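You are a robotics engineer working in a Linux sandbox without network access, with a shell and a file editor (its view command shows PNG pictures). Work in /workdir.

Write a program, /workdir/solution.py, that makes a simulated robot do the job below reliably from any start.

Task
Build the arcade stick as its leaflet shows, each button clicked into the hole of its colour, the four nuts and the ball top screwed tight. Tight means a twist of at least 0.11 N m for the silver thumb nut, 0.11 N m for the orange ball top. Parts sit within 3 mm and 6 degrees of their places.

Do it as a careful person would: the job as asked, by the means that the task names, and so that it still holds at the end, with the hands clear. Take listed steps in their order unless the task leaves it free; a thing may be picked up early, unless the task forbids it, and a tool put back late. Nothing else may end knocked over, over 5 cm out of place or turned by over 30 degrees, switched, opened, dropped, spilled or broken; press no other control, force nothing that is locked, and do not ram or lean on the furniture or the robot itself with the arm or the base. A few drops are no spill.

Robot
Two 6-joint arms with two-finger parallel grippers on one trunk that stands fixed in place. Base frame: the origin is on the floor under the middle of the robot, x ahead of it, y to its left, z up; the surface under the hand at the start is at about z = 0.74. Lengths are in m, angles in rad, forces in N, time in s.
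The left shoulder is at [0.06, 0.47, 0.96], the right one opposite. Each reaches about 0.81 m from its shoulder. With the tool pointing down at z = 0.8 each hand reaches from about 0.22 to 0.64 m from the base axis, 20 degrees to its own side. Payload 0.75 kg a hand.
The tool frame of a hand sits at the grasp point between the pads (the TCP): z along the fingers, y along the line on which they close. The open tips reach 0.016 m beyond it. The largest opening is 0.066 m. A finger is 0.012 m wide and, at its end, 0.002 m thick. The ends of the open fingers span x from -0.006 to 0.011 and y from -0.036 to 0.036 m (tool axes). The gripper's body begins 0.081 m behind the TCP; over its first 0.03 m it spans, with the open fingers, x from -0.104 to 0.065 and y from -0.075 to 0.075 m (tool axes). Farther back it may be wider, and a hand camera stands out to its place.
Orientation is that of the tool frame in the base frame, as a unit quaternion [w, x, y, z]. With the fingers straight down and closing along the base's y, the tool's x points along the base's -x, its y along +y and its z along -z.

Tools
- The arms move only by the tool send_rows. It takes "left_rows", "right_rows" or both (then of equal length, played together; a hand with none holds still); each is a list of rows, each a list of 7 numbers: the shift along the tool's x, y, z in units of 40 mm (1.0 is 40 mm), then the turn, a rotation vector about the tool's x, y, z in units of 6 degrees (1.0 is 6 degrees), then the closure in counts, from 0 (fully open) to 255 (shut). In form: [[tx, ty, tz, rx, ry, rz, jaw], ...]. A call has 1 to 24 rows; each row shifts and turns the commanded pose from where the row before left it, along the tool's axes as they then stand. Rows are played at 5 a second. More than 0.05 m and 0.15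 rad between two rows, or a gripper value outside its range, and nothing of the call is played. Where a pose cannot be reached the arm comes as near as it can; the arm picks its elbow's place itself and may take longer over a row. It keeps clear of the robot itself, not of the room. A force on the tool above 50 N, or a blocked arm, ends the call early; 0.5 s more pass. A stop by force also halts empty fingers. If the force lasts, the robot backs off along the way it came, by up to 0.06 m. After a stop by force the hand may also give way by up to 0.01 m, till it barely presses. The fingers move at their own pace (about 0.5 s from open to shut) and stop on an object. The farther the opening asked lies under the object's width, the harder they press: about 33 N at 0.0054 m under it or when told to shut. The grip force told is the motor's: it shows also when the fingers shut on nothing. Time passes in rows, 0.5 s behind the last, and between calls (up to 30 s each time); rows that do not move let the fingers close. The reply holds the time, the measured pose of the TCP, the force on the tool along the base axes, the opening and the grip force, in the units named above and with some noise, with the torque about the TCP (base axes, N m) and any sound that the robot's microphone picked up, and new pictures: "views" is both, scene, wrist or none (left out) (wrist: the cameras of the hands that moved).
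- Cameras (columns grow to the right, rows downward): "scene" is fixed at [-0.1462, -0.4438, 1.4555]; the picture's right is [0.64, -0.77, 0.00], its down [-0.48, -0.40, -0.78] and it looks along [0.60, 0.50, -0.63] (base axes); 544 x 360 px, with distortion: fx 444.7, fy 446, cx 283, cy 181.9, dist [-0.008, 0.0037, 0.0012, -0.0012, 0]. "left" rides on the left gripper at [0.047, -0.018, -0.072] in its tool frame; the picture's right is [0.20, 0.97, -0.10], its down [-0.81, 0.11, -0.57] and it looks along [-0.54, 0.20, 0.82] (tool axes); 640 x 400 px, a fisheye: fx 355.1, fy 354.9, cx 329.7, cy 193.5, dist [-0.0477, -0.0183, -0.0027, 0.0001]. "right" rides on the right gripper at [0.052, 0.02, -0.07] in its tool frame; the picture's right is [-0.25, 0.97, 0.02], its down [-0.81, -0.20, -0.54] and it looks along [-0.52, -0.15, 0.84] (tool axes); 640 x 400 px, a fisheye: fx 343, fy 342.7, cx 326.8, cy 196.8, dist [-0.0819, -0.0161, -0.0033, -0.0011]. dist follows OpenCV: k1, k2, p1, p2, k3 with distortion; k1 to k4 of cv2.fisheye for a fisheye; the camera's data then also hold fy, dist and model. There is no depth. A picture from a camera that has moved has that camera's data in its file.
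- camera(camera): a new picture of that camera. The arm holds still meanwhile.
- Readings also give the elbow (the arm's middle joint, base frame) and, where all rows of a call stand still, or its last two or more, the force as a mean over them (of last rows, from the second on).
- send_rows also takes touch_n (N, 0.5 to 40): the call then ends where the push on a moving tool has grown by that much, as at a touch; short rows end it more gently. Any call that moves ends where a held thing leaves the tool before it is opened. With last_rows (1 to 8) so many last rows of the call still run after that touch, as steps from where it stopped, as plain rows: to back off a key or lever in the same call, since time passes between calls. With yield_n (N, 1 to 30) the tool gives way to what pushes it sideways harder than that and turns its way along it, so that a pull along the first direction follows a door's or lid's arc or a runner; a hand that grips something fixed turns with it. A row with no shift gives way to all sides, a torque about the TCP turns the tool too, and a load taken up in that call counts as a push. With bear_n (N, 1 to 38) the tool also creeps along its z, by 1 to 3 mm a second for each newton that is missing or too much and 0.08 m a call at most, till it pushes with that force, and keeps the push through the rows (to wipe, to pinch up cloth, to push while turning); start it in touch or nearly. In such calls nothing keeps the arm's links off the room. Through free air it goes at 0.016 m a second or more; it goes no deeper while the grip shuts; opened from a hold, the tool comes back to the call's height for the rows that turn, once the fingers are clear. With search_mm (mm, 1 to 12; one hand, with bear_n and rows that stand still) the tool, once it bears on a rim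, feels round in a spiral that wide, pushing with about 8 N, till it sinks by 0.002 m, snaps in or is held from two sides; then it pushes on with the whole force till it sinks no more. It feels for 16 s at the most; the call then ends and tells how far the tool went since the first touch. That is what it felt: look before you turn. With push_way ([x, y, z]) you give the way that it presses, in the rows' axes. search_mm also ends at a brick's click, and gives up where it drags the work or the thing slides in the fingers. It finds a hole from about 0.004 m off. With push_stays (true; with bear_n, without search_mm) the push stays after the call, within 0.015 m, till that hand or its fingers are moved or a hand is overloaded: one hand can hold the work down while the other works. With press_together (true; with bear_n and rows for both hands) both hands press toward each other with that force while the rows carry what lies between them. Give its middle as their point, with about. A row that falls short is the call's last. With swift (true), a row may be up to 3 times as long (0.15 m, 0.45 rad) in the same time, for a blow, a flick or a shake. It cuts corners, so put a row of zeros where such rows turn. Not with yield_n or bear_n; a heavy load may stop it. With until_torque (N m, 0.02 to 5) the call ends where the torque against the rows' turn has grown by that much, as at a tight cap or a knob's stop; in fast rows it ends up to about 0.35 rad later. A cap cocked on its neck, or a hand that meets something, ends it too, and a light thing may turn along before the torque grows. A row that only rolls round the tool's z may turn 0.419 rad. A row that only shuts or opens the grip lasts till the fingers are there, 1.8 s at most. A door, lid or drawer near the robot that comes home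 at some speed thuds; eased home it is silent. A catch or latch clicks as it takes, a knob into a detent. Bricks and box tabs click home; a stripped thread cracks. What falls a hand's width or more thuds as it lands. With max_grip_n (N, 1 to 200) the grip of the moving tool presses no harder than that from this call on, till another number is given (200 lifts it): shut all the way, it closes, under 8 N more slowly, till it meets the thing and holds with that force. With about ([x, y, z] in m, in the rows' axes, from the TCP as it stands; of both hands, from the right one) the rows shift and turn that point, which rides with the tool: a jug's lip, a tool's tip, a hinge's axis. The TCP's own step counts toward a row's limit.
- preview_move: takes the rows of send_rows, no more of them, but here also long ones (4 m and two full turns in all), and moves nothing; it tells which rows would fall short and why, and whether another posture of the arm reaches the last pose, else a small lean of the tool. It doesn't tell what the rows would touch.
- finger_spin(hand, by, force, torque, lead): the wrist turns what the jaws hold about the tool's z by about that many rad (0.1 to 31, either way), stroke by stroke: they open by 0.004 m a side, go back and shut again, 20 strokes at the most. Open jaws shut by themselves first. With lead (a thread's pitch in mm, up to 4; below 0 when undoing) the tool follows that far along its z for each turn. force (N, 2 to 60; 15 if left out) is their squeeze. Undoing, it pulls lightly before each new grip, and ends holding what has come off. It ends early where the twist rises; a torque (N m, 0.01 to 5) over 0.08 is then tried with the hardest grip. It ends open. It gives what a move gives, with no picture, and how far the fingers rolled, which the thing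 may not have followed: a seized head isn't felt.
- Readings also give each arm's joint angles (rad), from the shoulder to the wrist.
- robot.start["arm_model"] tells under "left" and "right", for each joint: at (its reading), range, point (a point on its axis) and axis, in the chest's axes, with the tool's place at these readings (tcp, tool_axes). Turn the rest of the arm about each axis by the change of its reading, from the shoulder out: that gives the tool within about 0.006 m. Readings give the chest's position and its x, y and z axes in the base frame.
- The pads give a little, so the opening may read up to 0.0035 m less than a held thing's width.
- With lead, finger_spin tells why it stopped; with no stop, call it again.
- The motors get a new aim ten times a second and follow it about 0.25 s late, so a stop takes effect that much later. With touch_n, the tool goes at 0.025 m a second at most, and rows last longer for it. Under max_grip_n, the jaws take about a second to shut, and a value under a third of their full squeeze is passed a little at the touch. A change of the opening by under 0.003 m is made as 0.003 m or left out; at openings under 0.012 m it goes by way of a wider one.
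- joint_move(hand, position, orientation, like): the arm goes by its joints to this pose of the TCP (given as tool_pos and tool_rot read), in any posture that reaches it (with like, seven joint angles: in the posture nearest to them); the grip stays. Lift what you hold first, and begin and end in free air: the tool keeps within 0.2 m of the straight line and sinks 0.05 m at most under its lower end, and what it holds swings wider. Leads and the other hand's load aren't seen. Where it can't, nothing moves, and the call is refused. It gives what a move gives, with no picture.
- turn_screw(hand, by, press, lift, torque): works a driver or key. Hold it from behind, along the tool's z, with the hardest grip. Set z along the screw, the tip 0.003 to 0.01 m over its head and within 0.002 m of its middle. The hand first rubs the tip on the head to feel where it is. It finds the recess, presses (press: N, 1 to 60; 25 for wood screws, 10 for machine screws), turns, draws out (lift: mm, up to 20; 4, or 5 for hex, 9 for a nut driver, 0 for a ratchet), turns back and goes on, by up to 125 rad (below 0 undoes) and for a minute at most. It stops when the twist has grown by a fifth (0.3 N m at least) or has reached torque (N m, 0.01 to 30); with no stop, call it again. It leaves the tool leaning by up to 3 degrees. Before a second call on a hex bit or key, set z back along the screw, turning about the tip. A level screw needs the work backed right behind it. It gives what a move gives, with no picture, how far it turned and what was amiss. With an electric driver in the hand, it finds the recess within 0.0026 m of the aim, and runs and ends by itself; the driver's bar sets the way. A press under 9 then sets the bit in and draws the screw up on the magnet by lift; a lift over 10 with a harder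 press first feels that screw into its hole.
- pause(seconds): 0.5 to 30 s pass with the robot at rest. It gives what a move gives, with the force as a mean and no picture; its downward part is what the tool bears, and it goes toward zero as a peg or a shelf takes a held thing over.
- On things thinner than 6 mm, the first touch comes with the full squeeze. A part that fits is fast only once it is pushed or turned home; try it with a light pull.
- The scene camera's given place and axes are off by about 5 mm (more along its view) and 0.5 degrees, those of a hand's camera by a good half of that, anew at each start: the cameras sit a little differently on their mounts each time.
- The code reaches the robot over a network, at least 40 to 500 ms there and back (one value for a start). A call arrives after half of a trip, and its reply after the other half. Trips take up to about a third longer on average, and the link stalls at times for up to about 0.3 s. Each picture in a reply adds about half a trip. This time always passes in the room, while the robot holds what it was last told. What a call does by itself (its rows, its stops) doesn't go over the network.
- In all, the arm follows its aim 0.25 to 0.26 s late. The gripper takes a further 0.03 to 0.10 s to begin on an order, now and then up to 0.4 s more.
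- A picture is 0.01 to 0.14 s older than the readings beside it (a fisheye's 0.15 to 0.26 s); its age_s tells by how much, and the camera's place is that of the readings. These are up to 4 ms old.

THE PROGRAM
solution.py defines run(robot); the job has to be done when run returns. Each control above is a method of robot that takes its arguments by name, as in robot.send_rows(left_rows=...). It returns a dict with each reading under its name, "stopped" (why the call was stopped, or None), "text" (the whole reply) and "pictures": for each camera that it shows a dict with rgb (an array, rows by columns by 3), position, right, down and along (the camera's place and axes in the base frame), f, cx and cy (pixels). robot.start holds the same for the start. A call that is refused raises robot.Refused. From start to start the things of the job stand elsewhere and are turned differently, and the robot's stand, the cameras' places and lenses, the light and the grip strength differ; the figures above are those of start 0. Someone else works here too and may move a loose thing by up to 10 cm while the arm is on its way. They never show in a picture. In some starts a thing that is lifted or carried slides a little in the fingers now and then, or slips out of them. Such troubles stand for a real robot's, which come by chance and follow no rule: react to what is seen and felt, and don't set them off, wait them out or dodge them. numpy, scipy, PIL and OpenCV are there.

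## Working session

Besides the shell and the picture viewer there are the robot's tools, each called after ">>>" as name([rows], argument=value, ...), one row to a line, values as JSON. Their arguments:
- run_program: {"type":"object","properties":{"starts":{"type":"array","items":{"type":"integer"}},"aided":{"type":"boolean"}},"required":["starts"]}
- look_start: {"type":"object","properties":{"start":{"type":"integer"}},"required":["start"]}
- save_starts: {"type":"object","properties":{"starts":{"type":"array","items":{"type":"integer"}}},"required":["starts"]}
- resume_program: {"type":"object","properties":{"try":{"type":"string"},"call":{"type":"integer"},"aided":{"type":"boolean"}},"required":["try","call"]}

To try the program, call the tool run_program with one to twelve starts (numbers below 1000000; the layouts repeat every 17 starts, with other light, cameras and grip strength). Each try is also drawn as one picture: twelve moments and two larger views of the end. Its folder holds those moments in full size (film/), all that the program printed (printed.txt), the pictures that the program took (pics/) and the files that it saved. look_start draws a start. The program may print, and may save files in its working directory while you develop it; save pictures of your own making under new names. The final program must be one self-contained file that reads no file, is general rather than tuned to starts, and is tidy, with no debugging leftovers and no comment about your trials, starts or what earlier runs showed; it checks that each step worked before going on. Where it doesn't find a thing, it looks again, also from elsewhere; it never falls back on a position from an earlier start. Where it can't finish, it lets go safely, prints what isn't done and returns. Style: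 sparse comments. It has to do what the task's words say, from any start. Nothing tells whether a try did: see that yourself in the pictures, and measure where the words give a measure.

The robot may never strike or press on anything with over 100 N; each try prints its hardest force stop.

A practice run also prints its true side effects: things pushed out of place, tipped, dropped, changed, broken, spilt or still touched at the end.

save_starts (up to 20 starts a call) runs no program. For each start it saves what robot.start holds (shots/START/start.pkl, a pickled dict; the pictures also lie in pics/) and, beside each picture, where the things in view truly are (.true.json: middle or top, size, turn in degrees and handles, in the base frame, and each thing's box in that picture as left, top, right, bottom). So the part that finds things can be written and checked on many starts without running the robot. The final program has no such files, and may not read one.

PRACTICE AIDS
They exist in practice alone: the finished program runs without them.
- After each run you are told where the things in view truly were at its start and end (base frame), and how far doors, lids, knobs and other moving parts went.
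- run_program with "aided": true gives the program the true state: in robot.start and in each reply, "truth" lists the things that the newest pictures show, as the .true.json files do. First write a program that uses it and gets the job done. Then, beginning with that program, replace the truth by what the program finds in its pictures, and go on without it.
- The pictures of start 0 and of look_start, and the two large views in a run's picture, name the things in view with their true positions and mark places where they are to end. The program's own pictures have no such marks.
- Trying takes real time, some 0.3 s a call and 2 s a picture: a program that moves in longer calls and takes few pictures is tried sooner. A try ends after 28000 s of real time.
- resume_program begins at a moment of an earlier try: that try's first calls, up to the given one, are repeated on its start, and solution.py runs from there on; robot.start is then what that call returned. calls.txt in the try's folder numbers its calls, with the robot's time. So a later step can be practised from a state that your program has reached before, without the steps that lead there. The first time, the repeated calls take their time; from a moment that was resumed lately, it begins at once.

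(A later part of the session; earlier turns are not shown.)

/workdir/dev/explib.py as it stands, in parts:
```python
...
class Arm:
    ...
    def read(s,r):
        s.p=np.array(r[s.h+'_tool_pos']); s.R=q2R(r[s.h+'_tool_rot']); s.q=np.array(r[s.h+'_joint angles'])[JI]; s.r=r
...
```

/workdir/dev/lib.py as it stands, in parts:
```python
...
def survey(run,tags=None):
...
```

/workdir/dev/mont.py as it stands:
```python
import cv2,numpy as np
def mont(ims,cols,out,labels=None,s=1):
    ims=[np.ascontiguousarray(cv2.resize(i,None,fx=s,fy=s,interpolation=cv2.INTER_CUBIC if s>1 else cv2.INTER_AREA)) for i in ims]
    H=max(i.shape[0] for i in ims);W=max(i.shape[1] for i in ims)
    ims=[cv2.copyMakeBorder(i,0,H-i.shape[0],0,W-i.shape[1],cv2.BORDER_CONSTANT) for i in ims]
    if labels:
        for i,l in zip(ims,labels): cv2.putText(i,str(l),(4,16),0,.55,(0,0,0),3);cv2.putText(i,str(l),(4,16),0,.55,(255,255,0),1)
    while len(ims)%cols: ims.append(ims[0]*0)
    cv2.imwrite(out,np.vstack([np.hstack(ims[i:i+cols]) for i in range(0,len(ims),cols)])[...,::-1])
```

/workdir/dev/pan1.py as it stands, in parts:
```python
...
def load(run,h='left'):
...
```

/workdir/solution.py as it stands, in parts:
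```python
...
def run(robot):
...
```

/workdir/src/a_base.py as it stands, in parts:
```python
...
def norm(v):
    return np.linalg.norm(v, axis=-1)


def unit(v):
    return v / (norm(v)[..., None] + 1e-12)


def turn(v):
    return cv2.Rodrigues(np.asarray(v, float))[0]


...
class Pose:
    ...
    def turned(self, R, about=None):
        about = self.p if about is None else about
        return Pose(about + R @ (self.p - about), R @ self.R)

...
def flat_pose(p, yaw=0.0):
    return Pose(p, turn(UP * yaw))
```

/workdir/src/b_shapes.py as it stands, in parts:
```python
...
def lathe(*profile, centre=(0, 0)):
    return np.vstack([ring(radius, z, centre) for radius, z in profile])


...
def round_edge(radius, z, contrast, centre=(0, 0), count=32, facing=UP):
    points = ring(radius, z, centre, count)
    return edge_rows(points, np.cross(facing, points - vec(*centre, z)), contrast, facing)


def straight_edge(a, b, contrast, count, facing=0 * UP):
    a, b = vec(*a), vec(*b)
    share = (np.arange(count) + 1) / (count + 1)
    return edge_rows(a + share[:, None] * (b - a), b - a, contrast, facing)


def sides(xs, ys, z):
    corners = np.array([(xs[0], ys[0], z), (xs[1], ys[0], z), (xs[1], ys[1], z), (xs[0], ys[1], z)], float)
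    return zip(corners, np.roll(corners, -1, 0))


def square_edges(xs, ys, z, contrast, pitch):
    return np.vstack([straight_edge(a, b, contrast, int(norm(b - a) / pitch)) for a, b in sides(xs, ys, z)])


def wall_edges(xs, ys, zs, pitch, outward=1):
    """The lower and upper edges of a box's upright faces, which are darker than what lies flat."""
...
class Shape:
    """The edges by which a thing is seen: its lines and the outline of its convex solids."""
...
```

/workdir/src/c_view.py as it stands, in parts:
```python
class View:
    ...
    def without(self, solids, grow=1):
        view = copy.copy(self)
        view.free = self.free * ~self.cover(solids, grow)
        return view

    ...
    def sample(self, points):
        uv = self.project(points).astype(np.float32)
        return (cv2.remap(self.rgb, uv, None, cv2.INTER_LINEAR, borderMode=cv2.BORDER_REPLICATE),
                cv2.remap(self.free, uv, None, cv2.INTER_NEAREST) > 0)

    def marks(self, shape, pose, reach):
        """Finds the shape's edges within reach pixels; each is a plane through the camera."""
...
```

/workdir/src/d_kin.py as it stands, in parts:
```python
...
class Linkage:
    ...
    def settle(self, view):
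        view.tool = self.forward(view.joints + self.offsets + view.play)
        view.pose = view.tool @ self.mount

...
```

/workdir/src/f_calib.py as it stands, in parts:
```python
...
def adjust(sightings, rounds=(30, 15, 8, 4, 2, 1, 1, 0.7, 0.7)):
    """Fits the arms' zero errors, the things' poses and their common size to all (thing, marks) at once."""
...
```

View /workdir/v/a.png

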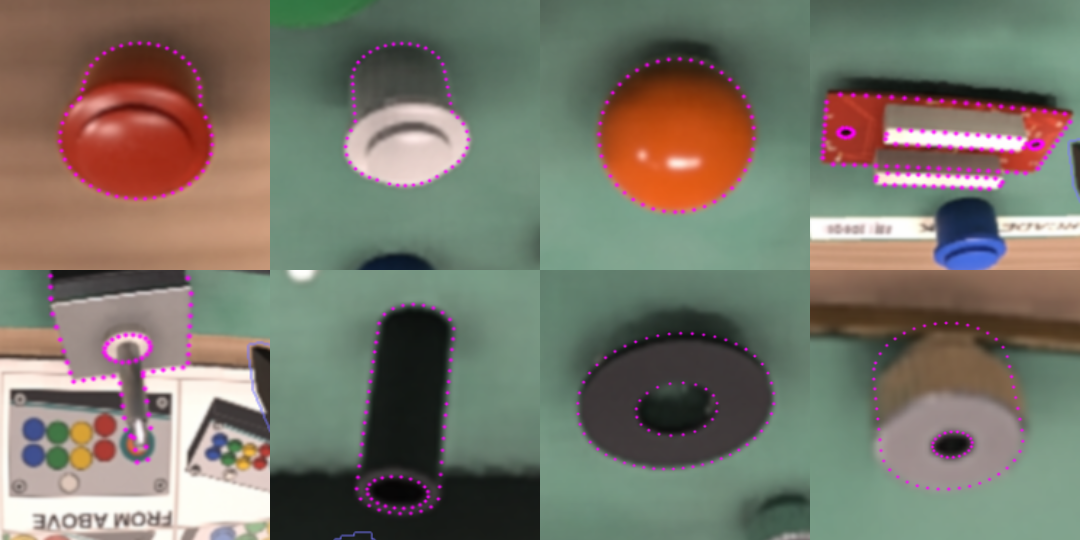

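```bash
cd /workdir
cat > src/e_parts.py <<'E'


# Sizes in mm at full scale. The case's x runs from the lever to the buttons, its y toward the white button.
RIM, FLOOR, FEET, PLATE, STUD_TOP, MAT = 43, 3, 2, 3, 56.5, 8
SEAT, PINS, PIN_BED = (-72, 0), (36, 0), 8
STUDS = [(x, y) for y in (-65, 65) for x in (-110, 110)]
HOLES = ([(colour, (x, y - row)) for colour, x, y in (("red", -20, 10), ("yellow", 16, 22), ("green", 52, 22),
                                                      ("blue", 88, 18)) for row in (0, 38)] + [("white", (34, 60))])
COLLAR_TOP, SHOULDER, SHAFT_TOP = 38.5, 73, 83
TINTS = {"red": vec(1, -0.6, -0.4), "yellow": vec(0.6, 0.4, -1.4), "green": vec(-0.7, 1, -0.6),
         "blue": vec(-0.5, -0.5, 1), "ball": vec(1, -0.2, -0.8)}
RING_CHANNEL = {"red": EX, "yellow": EX, "green": vec(-0.4, 1, 0), "blue": vec(-0.2, 0, 1), "white": DARKER}


def case_shape(size):
    inside = wall_edges((-122.4, 122.4), (-77.4, 77.4), (FLOOR, RIM), 14, -1)
    lines = [wall_edges((-125, 125), (-80, 80), (0, RIM), 14), inside[inside[:, 0, 2] < RIM / 2]]
    lines += [square_edges((x - 4, x + 4), (-14, 14), PIN_BED, LIGHTER, 2.3) for x in (PINS[0] - 33, PINS[0] + 33)]
    for rib in (vec(26.6, 28.4), vec(-28.4, -26.6)):
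        lines += [wall_edges(SEAT[0] + rib, (-18, 18), (FLOOR, 13), 4.2),
                  wall_edges(SEAT[0] + vec(-18, 18), rib, (FLOOR, 13), 4.2)]
    return Shape(size, [box((-125, 125), (-80, 80), (0, RIM))], lines, DARKER, well=(125, 80, RIM))


def panel_shape(size):
    lines = [straight_edge(a, b, -UP, 24) for a, b in list(sides((-125, 125), (-45, 80), PLATE))[1:]]
    lines += [round_edge(12, PLATE, vec(-0.3, 0.3, 0.7), SEAT), round_edge(25, PLATE, EX, SEAT)]
    lines += [round_edge(3, PLATE, DARKER, stud, 12) for stud in STUDS[2:]]
    for colour, place in HOLES:
        lines.append(round_edge(12 if colour == "white" else 15, PLATE, RING_CHANNEL[colour], place, 20))
        if colour != "white":
            lines.append(round_edge(17.8, PLATE, UP if colour in ("red", "yellow") else EX, place, 20))
    return Shape(size, [box((-125, 125), (-80, 80), (0, PLATE))], lines)


def board_shape(size):
    plugs = ((8, 15), (-15, -8))
    lines = [square_edges((-40, 40), (-18, 18), 1.6, EY - EX, 4)]
    lines += [square_edges((-22, 22), ys, 11.5, LIGHTER, 3.4) for ys in plugs]
    lines += [round_edge(2.5, 1.6, EX, (x, 0), 12) for x in (-33, 33)]
    return Shape(size, [box((-40, 40), (-18, 18), (0, 1.6))] + [box((-22, 22), ys, (1.6, 11.5)) for ys in plugs], lines)


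def lever_shape(size):
    solids = [box((-26, 26), (-26, 26), (0, 33.5)), lathe((4.5, 33.5), (4.5, SHOULDER)),
              lathe((3, SHOULDER), (3, SHAFT_TOP))]
    return Shape(size, solids, [round_edge(9, COLLAR_TOP, LIGHTER, count=20),
                                wall_edges((-26, 26), (-26, 26), (0, 33), 5)], OTHER)


def button_shape(size, radius, tint):
    solids = [lathe((radius, 20.3), (radius, 21.6), (radius - 1.2, 23)), lathe((radius - 2.6, 0), (radius - 2.6, 20.3)),
              lathe((radius - 4.5, 23), (radius - 4.5, 26), (radius / 3, 28))]
    return Shape(size, solids, outline=OTHER, tint=tint)


def tube_shape(size, radius, height, bore, outline, top=()):
    return Shape(size, [lathe((radius, 0), (radius, height))], [round_edge(bore, height, DARKER, count=20), *top], outline)


def part_shapes(scale):
    size = scale * MM
    sphere = lathe(*[(17.1 * np.sin(a), 17 - 17.1 * np.cos(a)) for a in np.linspace(0.1, 3.1, 20)])
    shapes = {colour: button_shape(size, 13.5 if colour == "white" else 16.5, TINTS.get(colour)) for colour, _ in HOLES}
    return dict(shapes, case=case_shape(size), panel=panel_shape(size), board=board_shape(size),
                lever=lever_shape(size), ball=Shape(size, [sphere], outline=OTHER, tint=TINTS["ball"]),
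                sleeve=tube_shape(size, 6.5, 32, 5, DARKER), washer=tube_shape(size, 18, 2, 7.5, OTHER),
                nut=tube_shape(size, 9.3, 14, 2.6, OTHER, [round_edge(9.3, 14, LIGHTER, count=40)]))


class Thing:
    def __init__(self, kind, pose):
        self.kind, self.pose = kind, pose
E
cat > src/g_find.py <<'E'


def grid(half_x, half_y, pitch):
    xs, ys = (np.arange(-round(half / pitch), round(half / pitch) + 1) * pitch for half in (half_x, half_y))
    return np.stack(np.meshgrid(xs, ys, [0.0]), -1)[:, :, 0]


def ramp(x, low, high):
    return np.clip((x - low) / (high - low), 0, 1)


def darkness(rgb):
    return ramp(rgb.max(-1), 0.75, 0.5) * ramp(np.ptp(rgb, axis=-1), 0.22, 0.12)


def whiteness(rgb):
    return ramp(rgb.min(-1), 0.75, 1.0)


def match(views, feature, pattern, pitch, pose, span, yaws):
    """Slides and turns a flat pattern about a pose to where the pictures agree with it best."""
    half = np.array(pattern.shape[::-1]) // 2 * pitch
    plane = grid(half[0] + span, half[1] + span, pitch)
    best = (-np.inf, pose)
    for yaw in yaws:
        frame = pose.turned(turn(UP * yaw))
        total, count = 0, 0.3
        for view in views:
            rgb, free = view.sample(frame(plane))
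            total, count = total + (2 * feature(rgb / view.arm.grey) - 1) * free, count + free
        score = cv2.matchTemplate(np.float32(total / count), np.float32(pattern), cv2.TM_CCORR) / abs(pattern).sum()
        row, column = np.unravel_index(score.argmax(), score.shape)
        if score.max() > best[0]:
            best = (score.max(), Pose(frame(plane[row, column] + vec(*half, 0)), frame.R))
    return best


def case_pattern():
    x, y, _ = abs(grid(145, 100, 5)).transpose(2, 0, 1)
    return np.where((x < 123) & (y < 78), 1.0, np.where((x > 130) | (y > 85), -1.5, 0.0))


def panel_pattern():
    plane = grid(135, 90, 3)[..., :2]
    pattern = np.where((abs(plane[..., 0]) < 125) & (plane[..., 1] < 80) & (plane[..., 1] > -50), 1.0, -1.0)
    for place, radius in [(SEAT, 25)] + [(place, 12 if colour == "white" else 18) for colour, place in HOLES]:
        pattern[norm(plane - place) < radius] = -1.5
    return pattern
E
cd dev; cat > stagea.py <<'E'
from lib import *
def stage_a(run,verbose=True):
    S,A,V=survey(run); t0=time.time(); s=.965; z=.748
    for a in A.values():
        vs=[v for v in V if v.arm is a]; px=np.vstack([rgb[fr] for rgb,fr in (v.sample(grid(.15,.3,.005)+vec(.47,.08,z)) for v in vs)])
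        gr=px[(px[:,1]>1.12*px[:,0])&(px[:,1]>1.05*px[:,2])&(px[:,1]>50)]; a.grey=np.ones(3)*np.median(gr[:,1])
    sc,C=match(V,darkness,case_pattern(),5*MM*s,flat_pose((.5,.08,z+.025),-np.pi/2),.3,np.arange(-40,41,10)*DEG)
    sp,P=match(V,whiteness,cv2.resize(panel_pattern(),None,fx=.5,fy=.5,interpolation=cv2.INTER_AREA),6*MM*s,flat_pose((.48,.25,z+.016)),.3,np.arange(0,360,12)*DEG)
    C=Thing('case',C+-UP*.023);P=Thing('panel',P+-UP*.003)
    for it in range(3):
        sh=part_shapes(s); sg=[]
        for v in V:
            c,p=C.pose,P.pose
            if it==0:
                c=match([v],darkness,case_pattern(),5*MM*s,c+UP*.023,.025,np.arange(-8,9,4)*DEG)[1]+-UP*.023
                p=match([v],whiteness,panel_pattern(),3*MM*s,p+UP*.003,.036,np.arange(-12,13,3)*DEG)[1]+-UP*.003
            for t,q,rs in((C,c,(16,10,6,4,3,2)),(P,p,(6,6,4,3,2))):
                f=Fit([v],sh[t.kind],q,[.02]*3+[.08]*3 if it==0 else [.005]*3+[.02]*3,rs[it:])
                if f.support>.55 and f.share>.3: sg.append((t,f.marks[0]))
        s*=adjust(sg)
        for v in V: v.arm.settle(v)
    tp=[t for t in S['truth'] if 'panel' in t['name']][0]
    if verbose: print(run[-3:],f'{sc:.2f} {sp:.2f}',[sum(t is k and m.view.arm is a for t,m in sg) for k in(C,P) for a in A.values()],f"{s:.3f} {tp['size'][0]/.25:.3f}",(C.pose.p/MM).round(),round(C.pose.yaw/DEG+90),((P.pose.p-[*tp['centre'][:2],tp['foot_top_z'][0]])/MM).round(1),*[(a.offsets/DEG).round(1) for a in A.values()],round(time.time()-t0))
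    return S,A,V,C,P,s
RUNS=[os.path.basename(d) for d in sorted(glob.glob('/workdir/runs/00[89]*'))]
if __name__=='__main__':
    for r in RUNS:
        D=stage_a(r)
        for v in D[2]: v.rgb=v.rgb.astype(np.float16)
        pickle.dump(D,open(f'/tmp/a{r[-3:]}.pkl','wb'))
E
time python3 stagea.py
```

```text
102 0.33 0.46 [0, 0, 3, 10] 0.991 0.992 [117. 259. 750.] 20 [-4.2 -0.6  0.8] [-0.2  0.1  1.   1.   0.1 -1.2] [ 0.1  0.  -0.2 -0.5  1.3  2.3] 4
103 0.31 0.47 [0, 0, 3, 9] 0.967 0.964 [144. 269. 750.] 20 [-4.9  5.7 -1.5] [-0.7  0.3 -0.1  3.1  0.7  0.3] [ 0.6  0.   0.2 -0.   1.8  0.5] 4
104 0.49 0.41 [4, 9, 4, 8] 0.957 0.956 [463. 175. 742.] 1 [1.2 1.3 1.8] [ 0.6  0.  -0.4 -1.6 -0.   1. ] [ 0.2 -0.1 -0.1 -0.1  0.2  5.5] 5
105 0.48 0.41 [3, 10, 0, 0] 0.931 0.932 [523. 130. 739.] -7 [ -30.5 -102.5   11. ] [ 0.2  0.1 -0.6 -0.8  0.3 -1.7] [-0.6 -0.1  0.   2.3 -0.5  4.3] 4
106 0.47 0.46 [6, 8, 3, 10] 0.932 0.932 [489.  99. 745.] -13 [0.2 2.1 1.6] [-1.  -0.4  0.1  2.8 -0.3 -4. ] [ 0.6 -0.2  0.  -0.7  0.5 -1.6] 5
107 0.25 0.49 [0, 0, 2, 9] 0.998 1.000 [117. -99. 750.] -20 [ 0.9 -0.3 -1.6] [ 0.4  0.4  0.3 -0.8 -0.5 -0.2] [-0.6 -0.2  0.7  1.5 -1.6 -0.6] 4
108 0.38 0.37 [0, 0, 0, 0] 0.965 0.976 [156. 308. 750.] 10 [-122.3   84.4   -5. ] [0. 0. 0. 0. 0. 0.] [0. 0. 0. 0. 0. 0.] 4
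109 0.40 0.49 [0, 0, 2, 9] 0.990 0.988 [117. 259. 750.] 20 [-1.8  6.8 -0.7] [ 0.2  0.2 -0.6  1.5 -0.8  1.6] [ 0.3 -0.2  0.3  1.9  0.6 -1. ] 4
110 0.36 0.43 [0, 0, 0, 0] 0.965 1.000 [128. 227. 750.] 20 [ 12.  107.3  -2. ] [0. 0. 0. 0. 0. 0.] [0. 0. 0. 0. 0. 0.] 4
111 0.42 0.32 [5, 9, 0, 0] 0.957 0.960 [557.  94. 742.] -13 [  46.8 -166.6    4. ] [-0.9  0.   0.3  2.1  1.2 -0.7] [ 1.2  0.   0.3 -2.8  1.4 -1.3] 5
112 0.31 0.40 [6, 8, 2, 8] 0.965 0.964 [457. 118. 747.] 7 [-1.1  5.6  1.1] [-0.5 -0.3  0.1  2.5 -1.   4.8] [-0.4 -0.  -0.2  3.1  0.9 -0. ] 5
113 0.46 0.46 [3, 10, 2, 5] 0.926 0.928 [458. 268. 744.] 8 [-5.5  3.4  1.9] [ 1.5  0.2 -0.7 -2.8 -0.9 -2. ] [ 1.  -0.3  0.1 -1.   1.4 -0.4] 5
114 0.44 0.40 [4, 10, 0, 0] 0.967 0.964 [486. 142. 740.] -4 [-152.6 -208.1   10. ] [ 1.4 -0.1  0.3 -4.3  0.1  1.2] [-1.8 -0.  -0.1  4.8  0.5  0.5] 5
115 0.50 0.49 [8, 6, 3, 10] 0.936 0.936 [542.  -9. 749.] -14 [3.6 1.2 2.6] [-0.7 -0.4  0.2  1.4 -1.1  0.3] [ 0.2 -0.3 -0.1 -0.1 -0.8  1.1] 5
117 0.42 0.41 [8, 7, 3, 11] 0.960 0.960 [514.  11. 746.] -8 [-1.8  5.9  0.2] [ 1.2  0.  -0.2 -1.8 -1.6 -1.6] [ 0.8 -0.3  0.3 -0.3  1.   3.2] 5
118 0.42 0.45 [3, 10, 1, 9] 0.988 0.988 [523. 154. 744.] 1 [-8.2  2.4  3.7] [ 1.1 -0.1 -0.4 -2.7  2.5 -2.4] [-0.4 -0.5  0.1  1.7  2.8 -2.4] 5
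real	1m19.160s
user	1m17.883s
sys	0m1.379s
```

```bash
cd /workdir/dev; python3 - <<'E'
s=open('stagea.py').read()
a=s.index("    sc,C=match"); b=s.index("    for it in range(3)")
s=s[:a]+'''    sh=part_shapes(s); cs=[];ps=[]
    for v in V:
        sc,c=match([v],darkness,case_pattern(),5*MM*s,flat_pose((.5,.1,z+.025),-np.pi/2),.22,np.arange(-40,41,8)*DEG)
        f=Fit([v],sh['case'],c+-UP*.023,[.02]*3+[.08]*3,(16,10,6,4,3,2)); cs.append((f.support*min(f.share,.7),f.pose))
        sp,p=match([v],whiteness,cv2.resize(panel_pattern(),None,fx=.5,fy=.5,interpolation=cv2.INTER_AREA),6*MM*s,flat_pose((.48,.33,z+.016)),.22,np.arange(0,360,10)*DEG)
        p=match([v],whiteness,panel_pattern(),3*MM*s,p,.012,np.arange(-6,7,2)*DEG)[1]
        f=Fit([v],sh['panel'],p+-UP*.003,[.02]*3+[.08]*3,(6,6,4,3,2)); ps.append((f.support*min(f.share,.7),f.pose))
    (sc,C),(sp,P)=max(cs,key=lambda x:x[0]),max(ps,key=lambda x:x[0])
    C=Thing('case',flat_pose(C.p,C.yaw));P=Thing('panel',flat_pose(P.p,P.yaw))
'''+s[b:]
open('stagea.py','w').write(s)
E
time python3 stagea.py
```

```text
102 0.63 0.63 [6, 8, 3, 10] 0.992 0.992 [520.  79. 751.] -3 [-4.   0.7  1.3] [-0.3  0.1 -0.5  0.3  1.8 -1.4] [ 0.3 -0.3 -0.  -0.5  1.3  2.2] 5
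103 0.61 0.65 [9, 7, 3, 9] 0.966 0.964 [542. -12. 746.] -13 [-6.2  5.2  1.4] [-0.9 -0.2 -0.   3.1  1.3 -0. ] [ 0.5 -0.4  0.3 -0.1  2.   0.5] 5
104 0.65 0.62 [4, 9, 4, 8] 0.957 0.956 [463. 175. 742.] 1 [1.2 1.3 1.8] [ 0.6  0.  -0.4 -1.6 -0.   1. ] [ 0.2 -0.1 -0.1 -0.1  0.2  5.5] 5
105 0.62 0.60 [3, 10, 3, 9] 0.933 0.932 [523. 130. 739.] -7 [2.  2.6 0.6] [ 0.2 -0.  -0.2 -0.9 -0.  -1.7] [-0.6 -0.1  0.   2.3 -0.5  4.2] 5
106 0.68 0.63 [6, 8, 3, 10] 0.932 0.932 [489.  99. 745.] -13 [0.2 2.  1.6] [-1.  -0.4  0.1  2.8 -0.3 -4. ] [ 0.6 -0.2  0.  -0.7  0.5 -1.6] 5
107 0.39 0.62 [4, 10, 2, 9] 0.999 1.000 [502. 117. 748.] -12 [ 1.6 -0.7 -0.6] [ 0.2  0.1 -0.2 -1.2  1.  -0.2] [-0.7 -0.4  0.7  1.6 -1.5 -0.6] 5
108 0.62 0.64 [5, 7, 2, 10] 0.978 0.976 [517.  41. 755.] -6 [-3.7 -2.2  1.9] [ 0.2 -0.2  0.1 -1.6  2.  -0.2] [ 1.1 -0.4 -0.1 -3.3  1.5 -3.3] 5
109 0.59 0.62 [6, 7, 2, 9] 0.987 0.988 [454.  72. 760.] 2 [-1.8  6.4  1.3] [-0.1  0.1 -0.8  1.7 -0.4  1.3] [ 0.2 -0.3  0.2  2.   0.8 -1.1] 5
110 0.64 0.62 [6, 8, 3, 10] 0.999 1.000 [481.  32. 752.] -4 [-6.   5.   1.9] [ 0.6  0.  -0.3 -0.1 -0.8  3.6] [ 2.  -0.3  0.  -2.9  2.6 -0.2] 5
111 0.66 0.61 [5, 9, 3, 9] 0.960 0.960 [556.  94. 745.] -13 [-6.4  0.5  0.9] [-0.9 -0.4  0.3  2.1  1.4 -0.9] [ 1.1 -0.3  0.2 -2.9  1.7 -1.4] 5
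112 0.60 0.61 [6, 8, 2, 8] 0.965 0.964 [457. 118. 747.] 7 [-1.1  5.6  1.1] [-0.6 -0.3  0.1  2.5 -1.   4.8] [-0.4 -0.  -0.2  3.1  0.9 -0. ] 5
113 0.66 0.62 [3, 10, 2, 5] 0.926 0.928 [458. 268. 744.] 8 [-5.5  3.4  1.9] [ 1.5  0.2 -0.7 -2.7 -0.9 -2. ] [ 1.  -0.3  0.1 -1.   1.4 -0.4] 5
114 0.63 0.62 [4, 10, 1, 8] 0.966 0.964 [486. 142. 740.] -4 [-0.6  1.7  1.2] [ 1.5 -0.   0.1 -4.2  0.3  1.3] [-1.9  0.1 -0.2  4.9  0.7  0.4] 5
115 0.65 0.62 [8, 6, 3, 10] 0.936 0.936 [542.  -9. 749.] -14 [3.6 1.2 2.6] [-0.7 -0.4  0.2  1.4 -1.1  0.3] [ 0.2 -0.3 -0.  -0.1 -0.8  1.1] 5
117 0.66 0.65 [8, 7, 3, 11] 0.960 0.960 [514.  11. 746.] -8 [-1.7  6.   0.1] [ 1.2  0.  -0.2 -1.8 -1.6 -1.6] [ 0.9 -0.3  0.3 -0.3  1.   3.2] 5
118 0.62 0.64 [0, 10, 0, 9] 0.988 0.988 [526. 157. 745.] 2 [-7.5  5.3  4.2] [0. 0. 0. 0. 0. 0.] [-0.  -0.5  0.   1.7  2.8 -2.4] 5
real	1m28.461s
user	1m27.393s
sys	0m1.109s
```

```bash
cd /workdir/dev; cat > t.py <<'E'
from stagea import *
ims=[]; plot=np.full((600,1500,3),255,np.uint8)
COL=dict(red=(255,0,0),yellow=(220,200,0),green=(0,200,0),blue=(0,0,255),silver=(128,128,128),mat=(0,130,130),wood=(150,80,20),shaft=(0,0,0),dust=(120,0,120),encoder=(255,120,160))
def dot(c,n):
    x=np.log((c[0]+8)/(c[1]+8)); y=np.log((c[2]+8)/(c[1]+8)); cv2.circle(plot,(int(300+x*250),int(200-y*250)),1,COL[n],-1); cv2.circle(plot,(int(1050+x*250),int(250-np.log(c.max()/140)*200)),1,COL[n],-1)
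for r in RUNS:
    S,A,V,C,P,s=pickle.load(open(f'/tmp/a{r[-3:]}.pkl','rb')); sh=part_shapes(s)
    for v in V: v.rgb=v.rgb.astype(np.float32)
    for a in A.values():
        vs=[v for v in V if v.arm is a]; px=np.vstack([c[f] for c,f in(v.sample(C.pose(grid(.1,.05,.005)+UP*.025)) for v in vs)]); fl=np.percentile(px,70,axis=0); a.gain=fl[1]/fl*140/a.grey[1]; print(r[-3:],fl.round(),a.grey[1].round(),end=' ')
    z=C.pose.p[2]-.003; G=grid(.3,.56,.003)+vec(.46,.08,z+.012); tot=[];W=[]
    for v in V:
        v.rgb=v.rgb*np.float32(v.arm.gain); u=v.without([C.pose(x) for x in sh['case'].solids]); c,f=u.sample(G); w=f*(unit(v.pose.p-G)[...,2]**6)/norm(v.pose.p-G)**2; tot.append(c*w[...,None]); W.append(w)
        for t in S['truth']:
            n=t['name'].split()[0]; X=vec(*t['centre'][:2],t['foot_top_z'][1]-.003)+(EX*.012 if n=='dust' else 0)
            if n in COL and unit(v.pose.p-X)[2]>.75:
                c,f=u.sample(X+grid(.005,.005,.002))
                if f.all(): dot(np.median(c,(0,1)),n)
        for n,X in(('mat',C.pose.p+vec(-.12,0,0)),('mat',C.pose.p+vec(0,-.2,0)),('wood',C.pose.p+vec(-.1,-.45,0)),('wood',C.pose.p+vec(-.235,.1,0))):
            c,f=u.sample(X+grid(.01,.04,.004))
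            if f.all(): dot(np.median(c,(0,1)),n)
    print()
    ims.append((sum(tot)/(sum(W)[...,None]+1e-9)).clip(0,255).astype(np.uint8).transpose(1,0,2)[::-1,::-1])
mont(ims,4,'../v/a.png',[f'{r[-3:]} L{int(r[-3:])%17}' for r in RUNS],s=1.25); mont([plot],1,'../v/b.png')
E
time python3 t.py
```

```text
102 [108. 100.  89.] 174.0 102 [83. 76. 75.] 124.0 
103 [ 83. 100. 110.] 165.0 103 [ 87.  95. 103.] 150.0 
104 [62. 67. 67.] 128.0 104 [86. 91. 81.] 144.0 
105 [53. 62. 67.] 120.0 105 [64. 68. 68.] 120.0 
106 [91. 97. 96.] 185.0 106 [99. 90. 93.] 159.0 
107 [92. 89. 86.] 155.0 107 [96. 78. 70.] 133.0 
108 [80. 74. 80.] 139.0 108 [63. 67. 75.] 113.0 
109 [81. 79. 78.] 131.0 109 [95. 96. 96.] 136.0 
110 [80. 83. 85.] 139.0 110 [74. 73. 75.] 111.0 
111 [86. 86. 79.] 160.0 111 [101.  90.  92.] 157.0 
112 [69. 65. 62.] 123.0 112 [76. 68. 69.] 112.0 
113 [69. 76. 88.] 151.0 113 [76. 83. 91.] 138.0 
114 [63. 65. 71.] 121.0 114 [80. 83. 82.] 137.0 
115 [73. 70. 68.] 127.0 115 [82. 79. 84.] 133.0 
117 [73. 78. 80.] 138.0 117 [69. 64. 67.] 105.0 
118 [89. 88. 86.] 157.0 118 [85. 86. 74.] 142.0 
real	0m5.687s
user	0m5.439s
sys	0m0.355s
```

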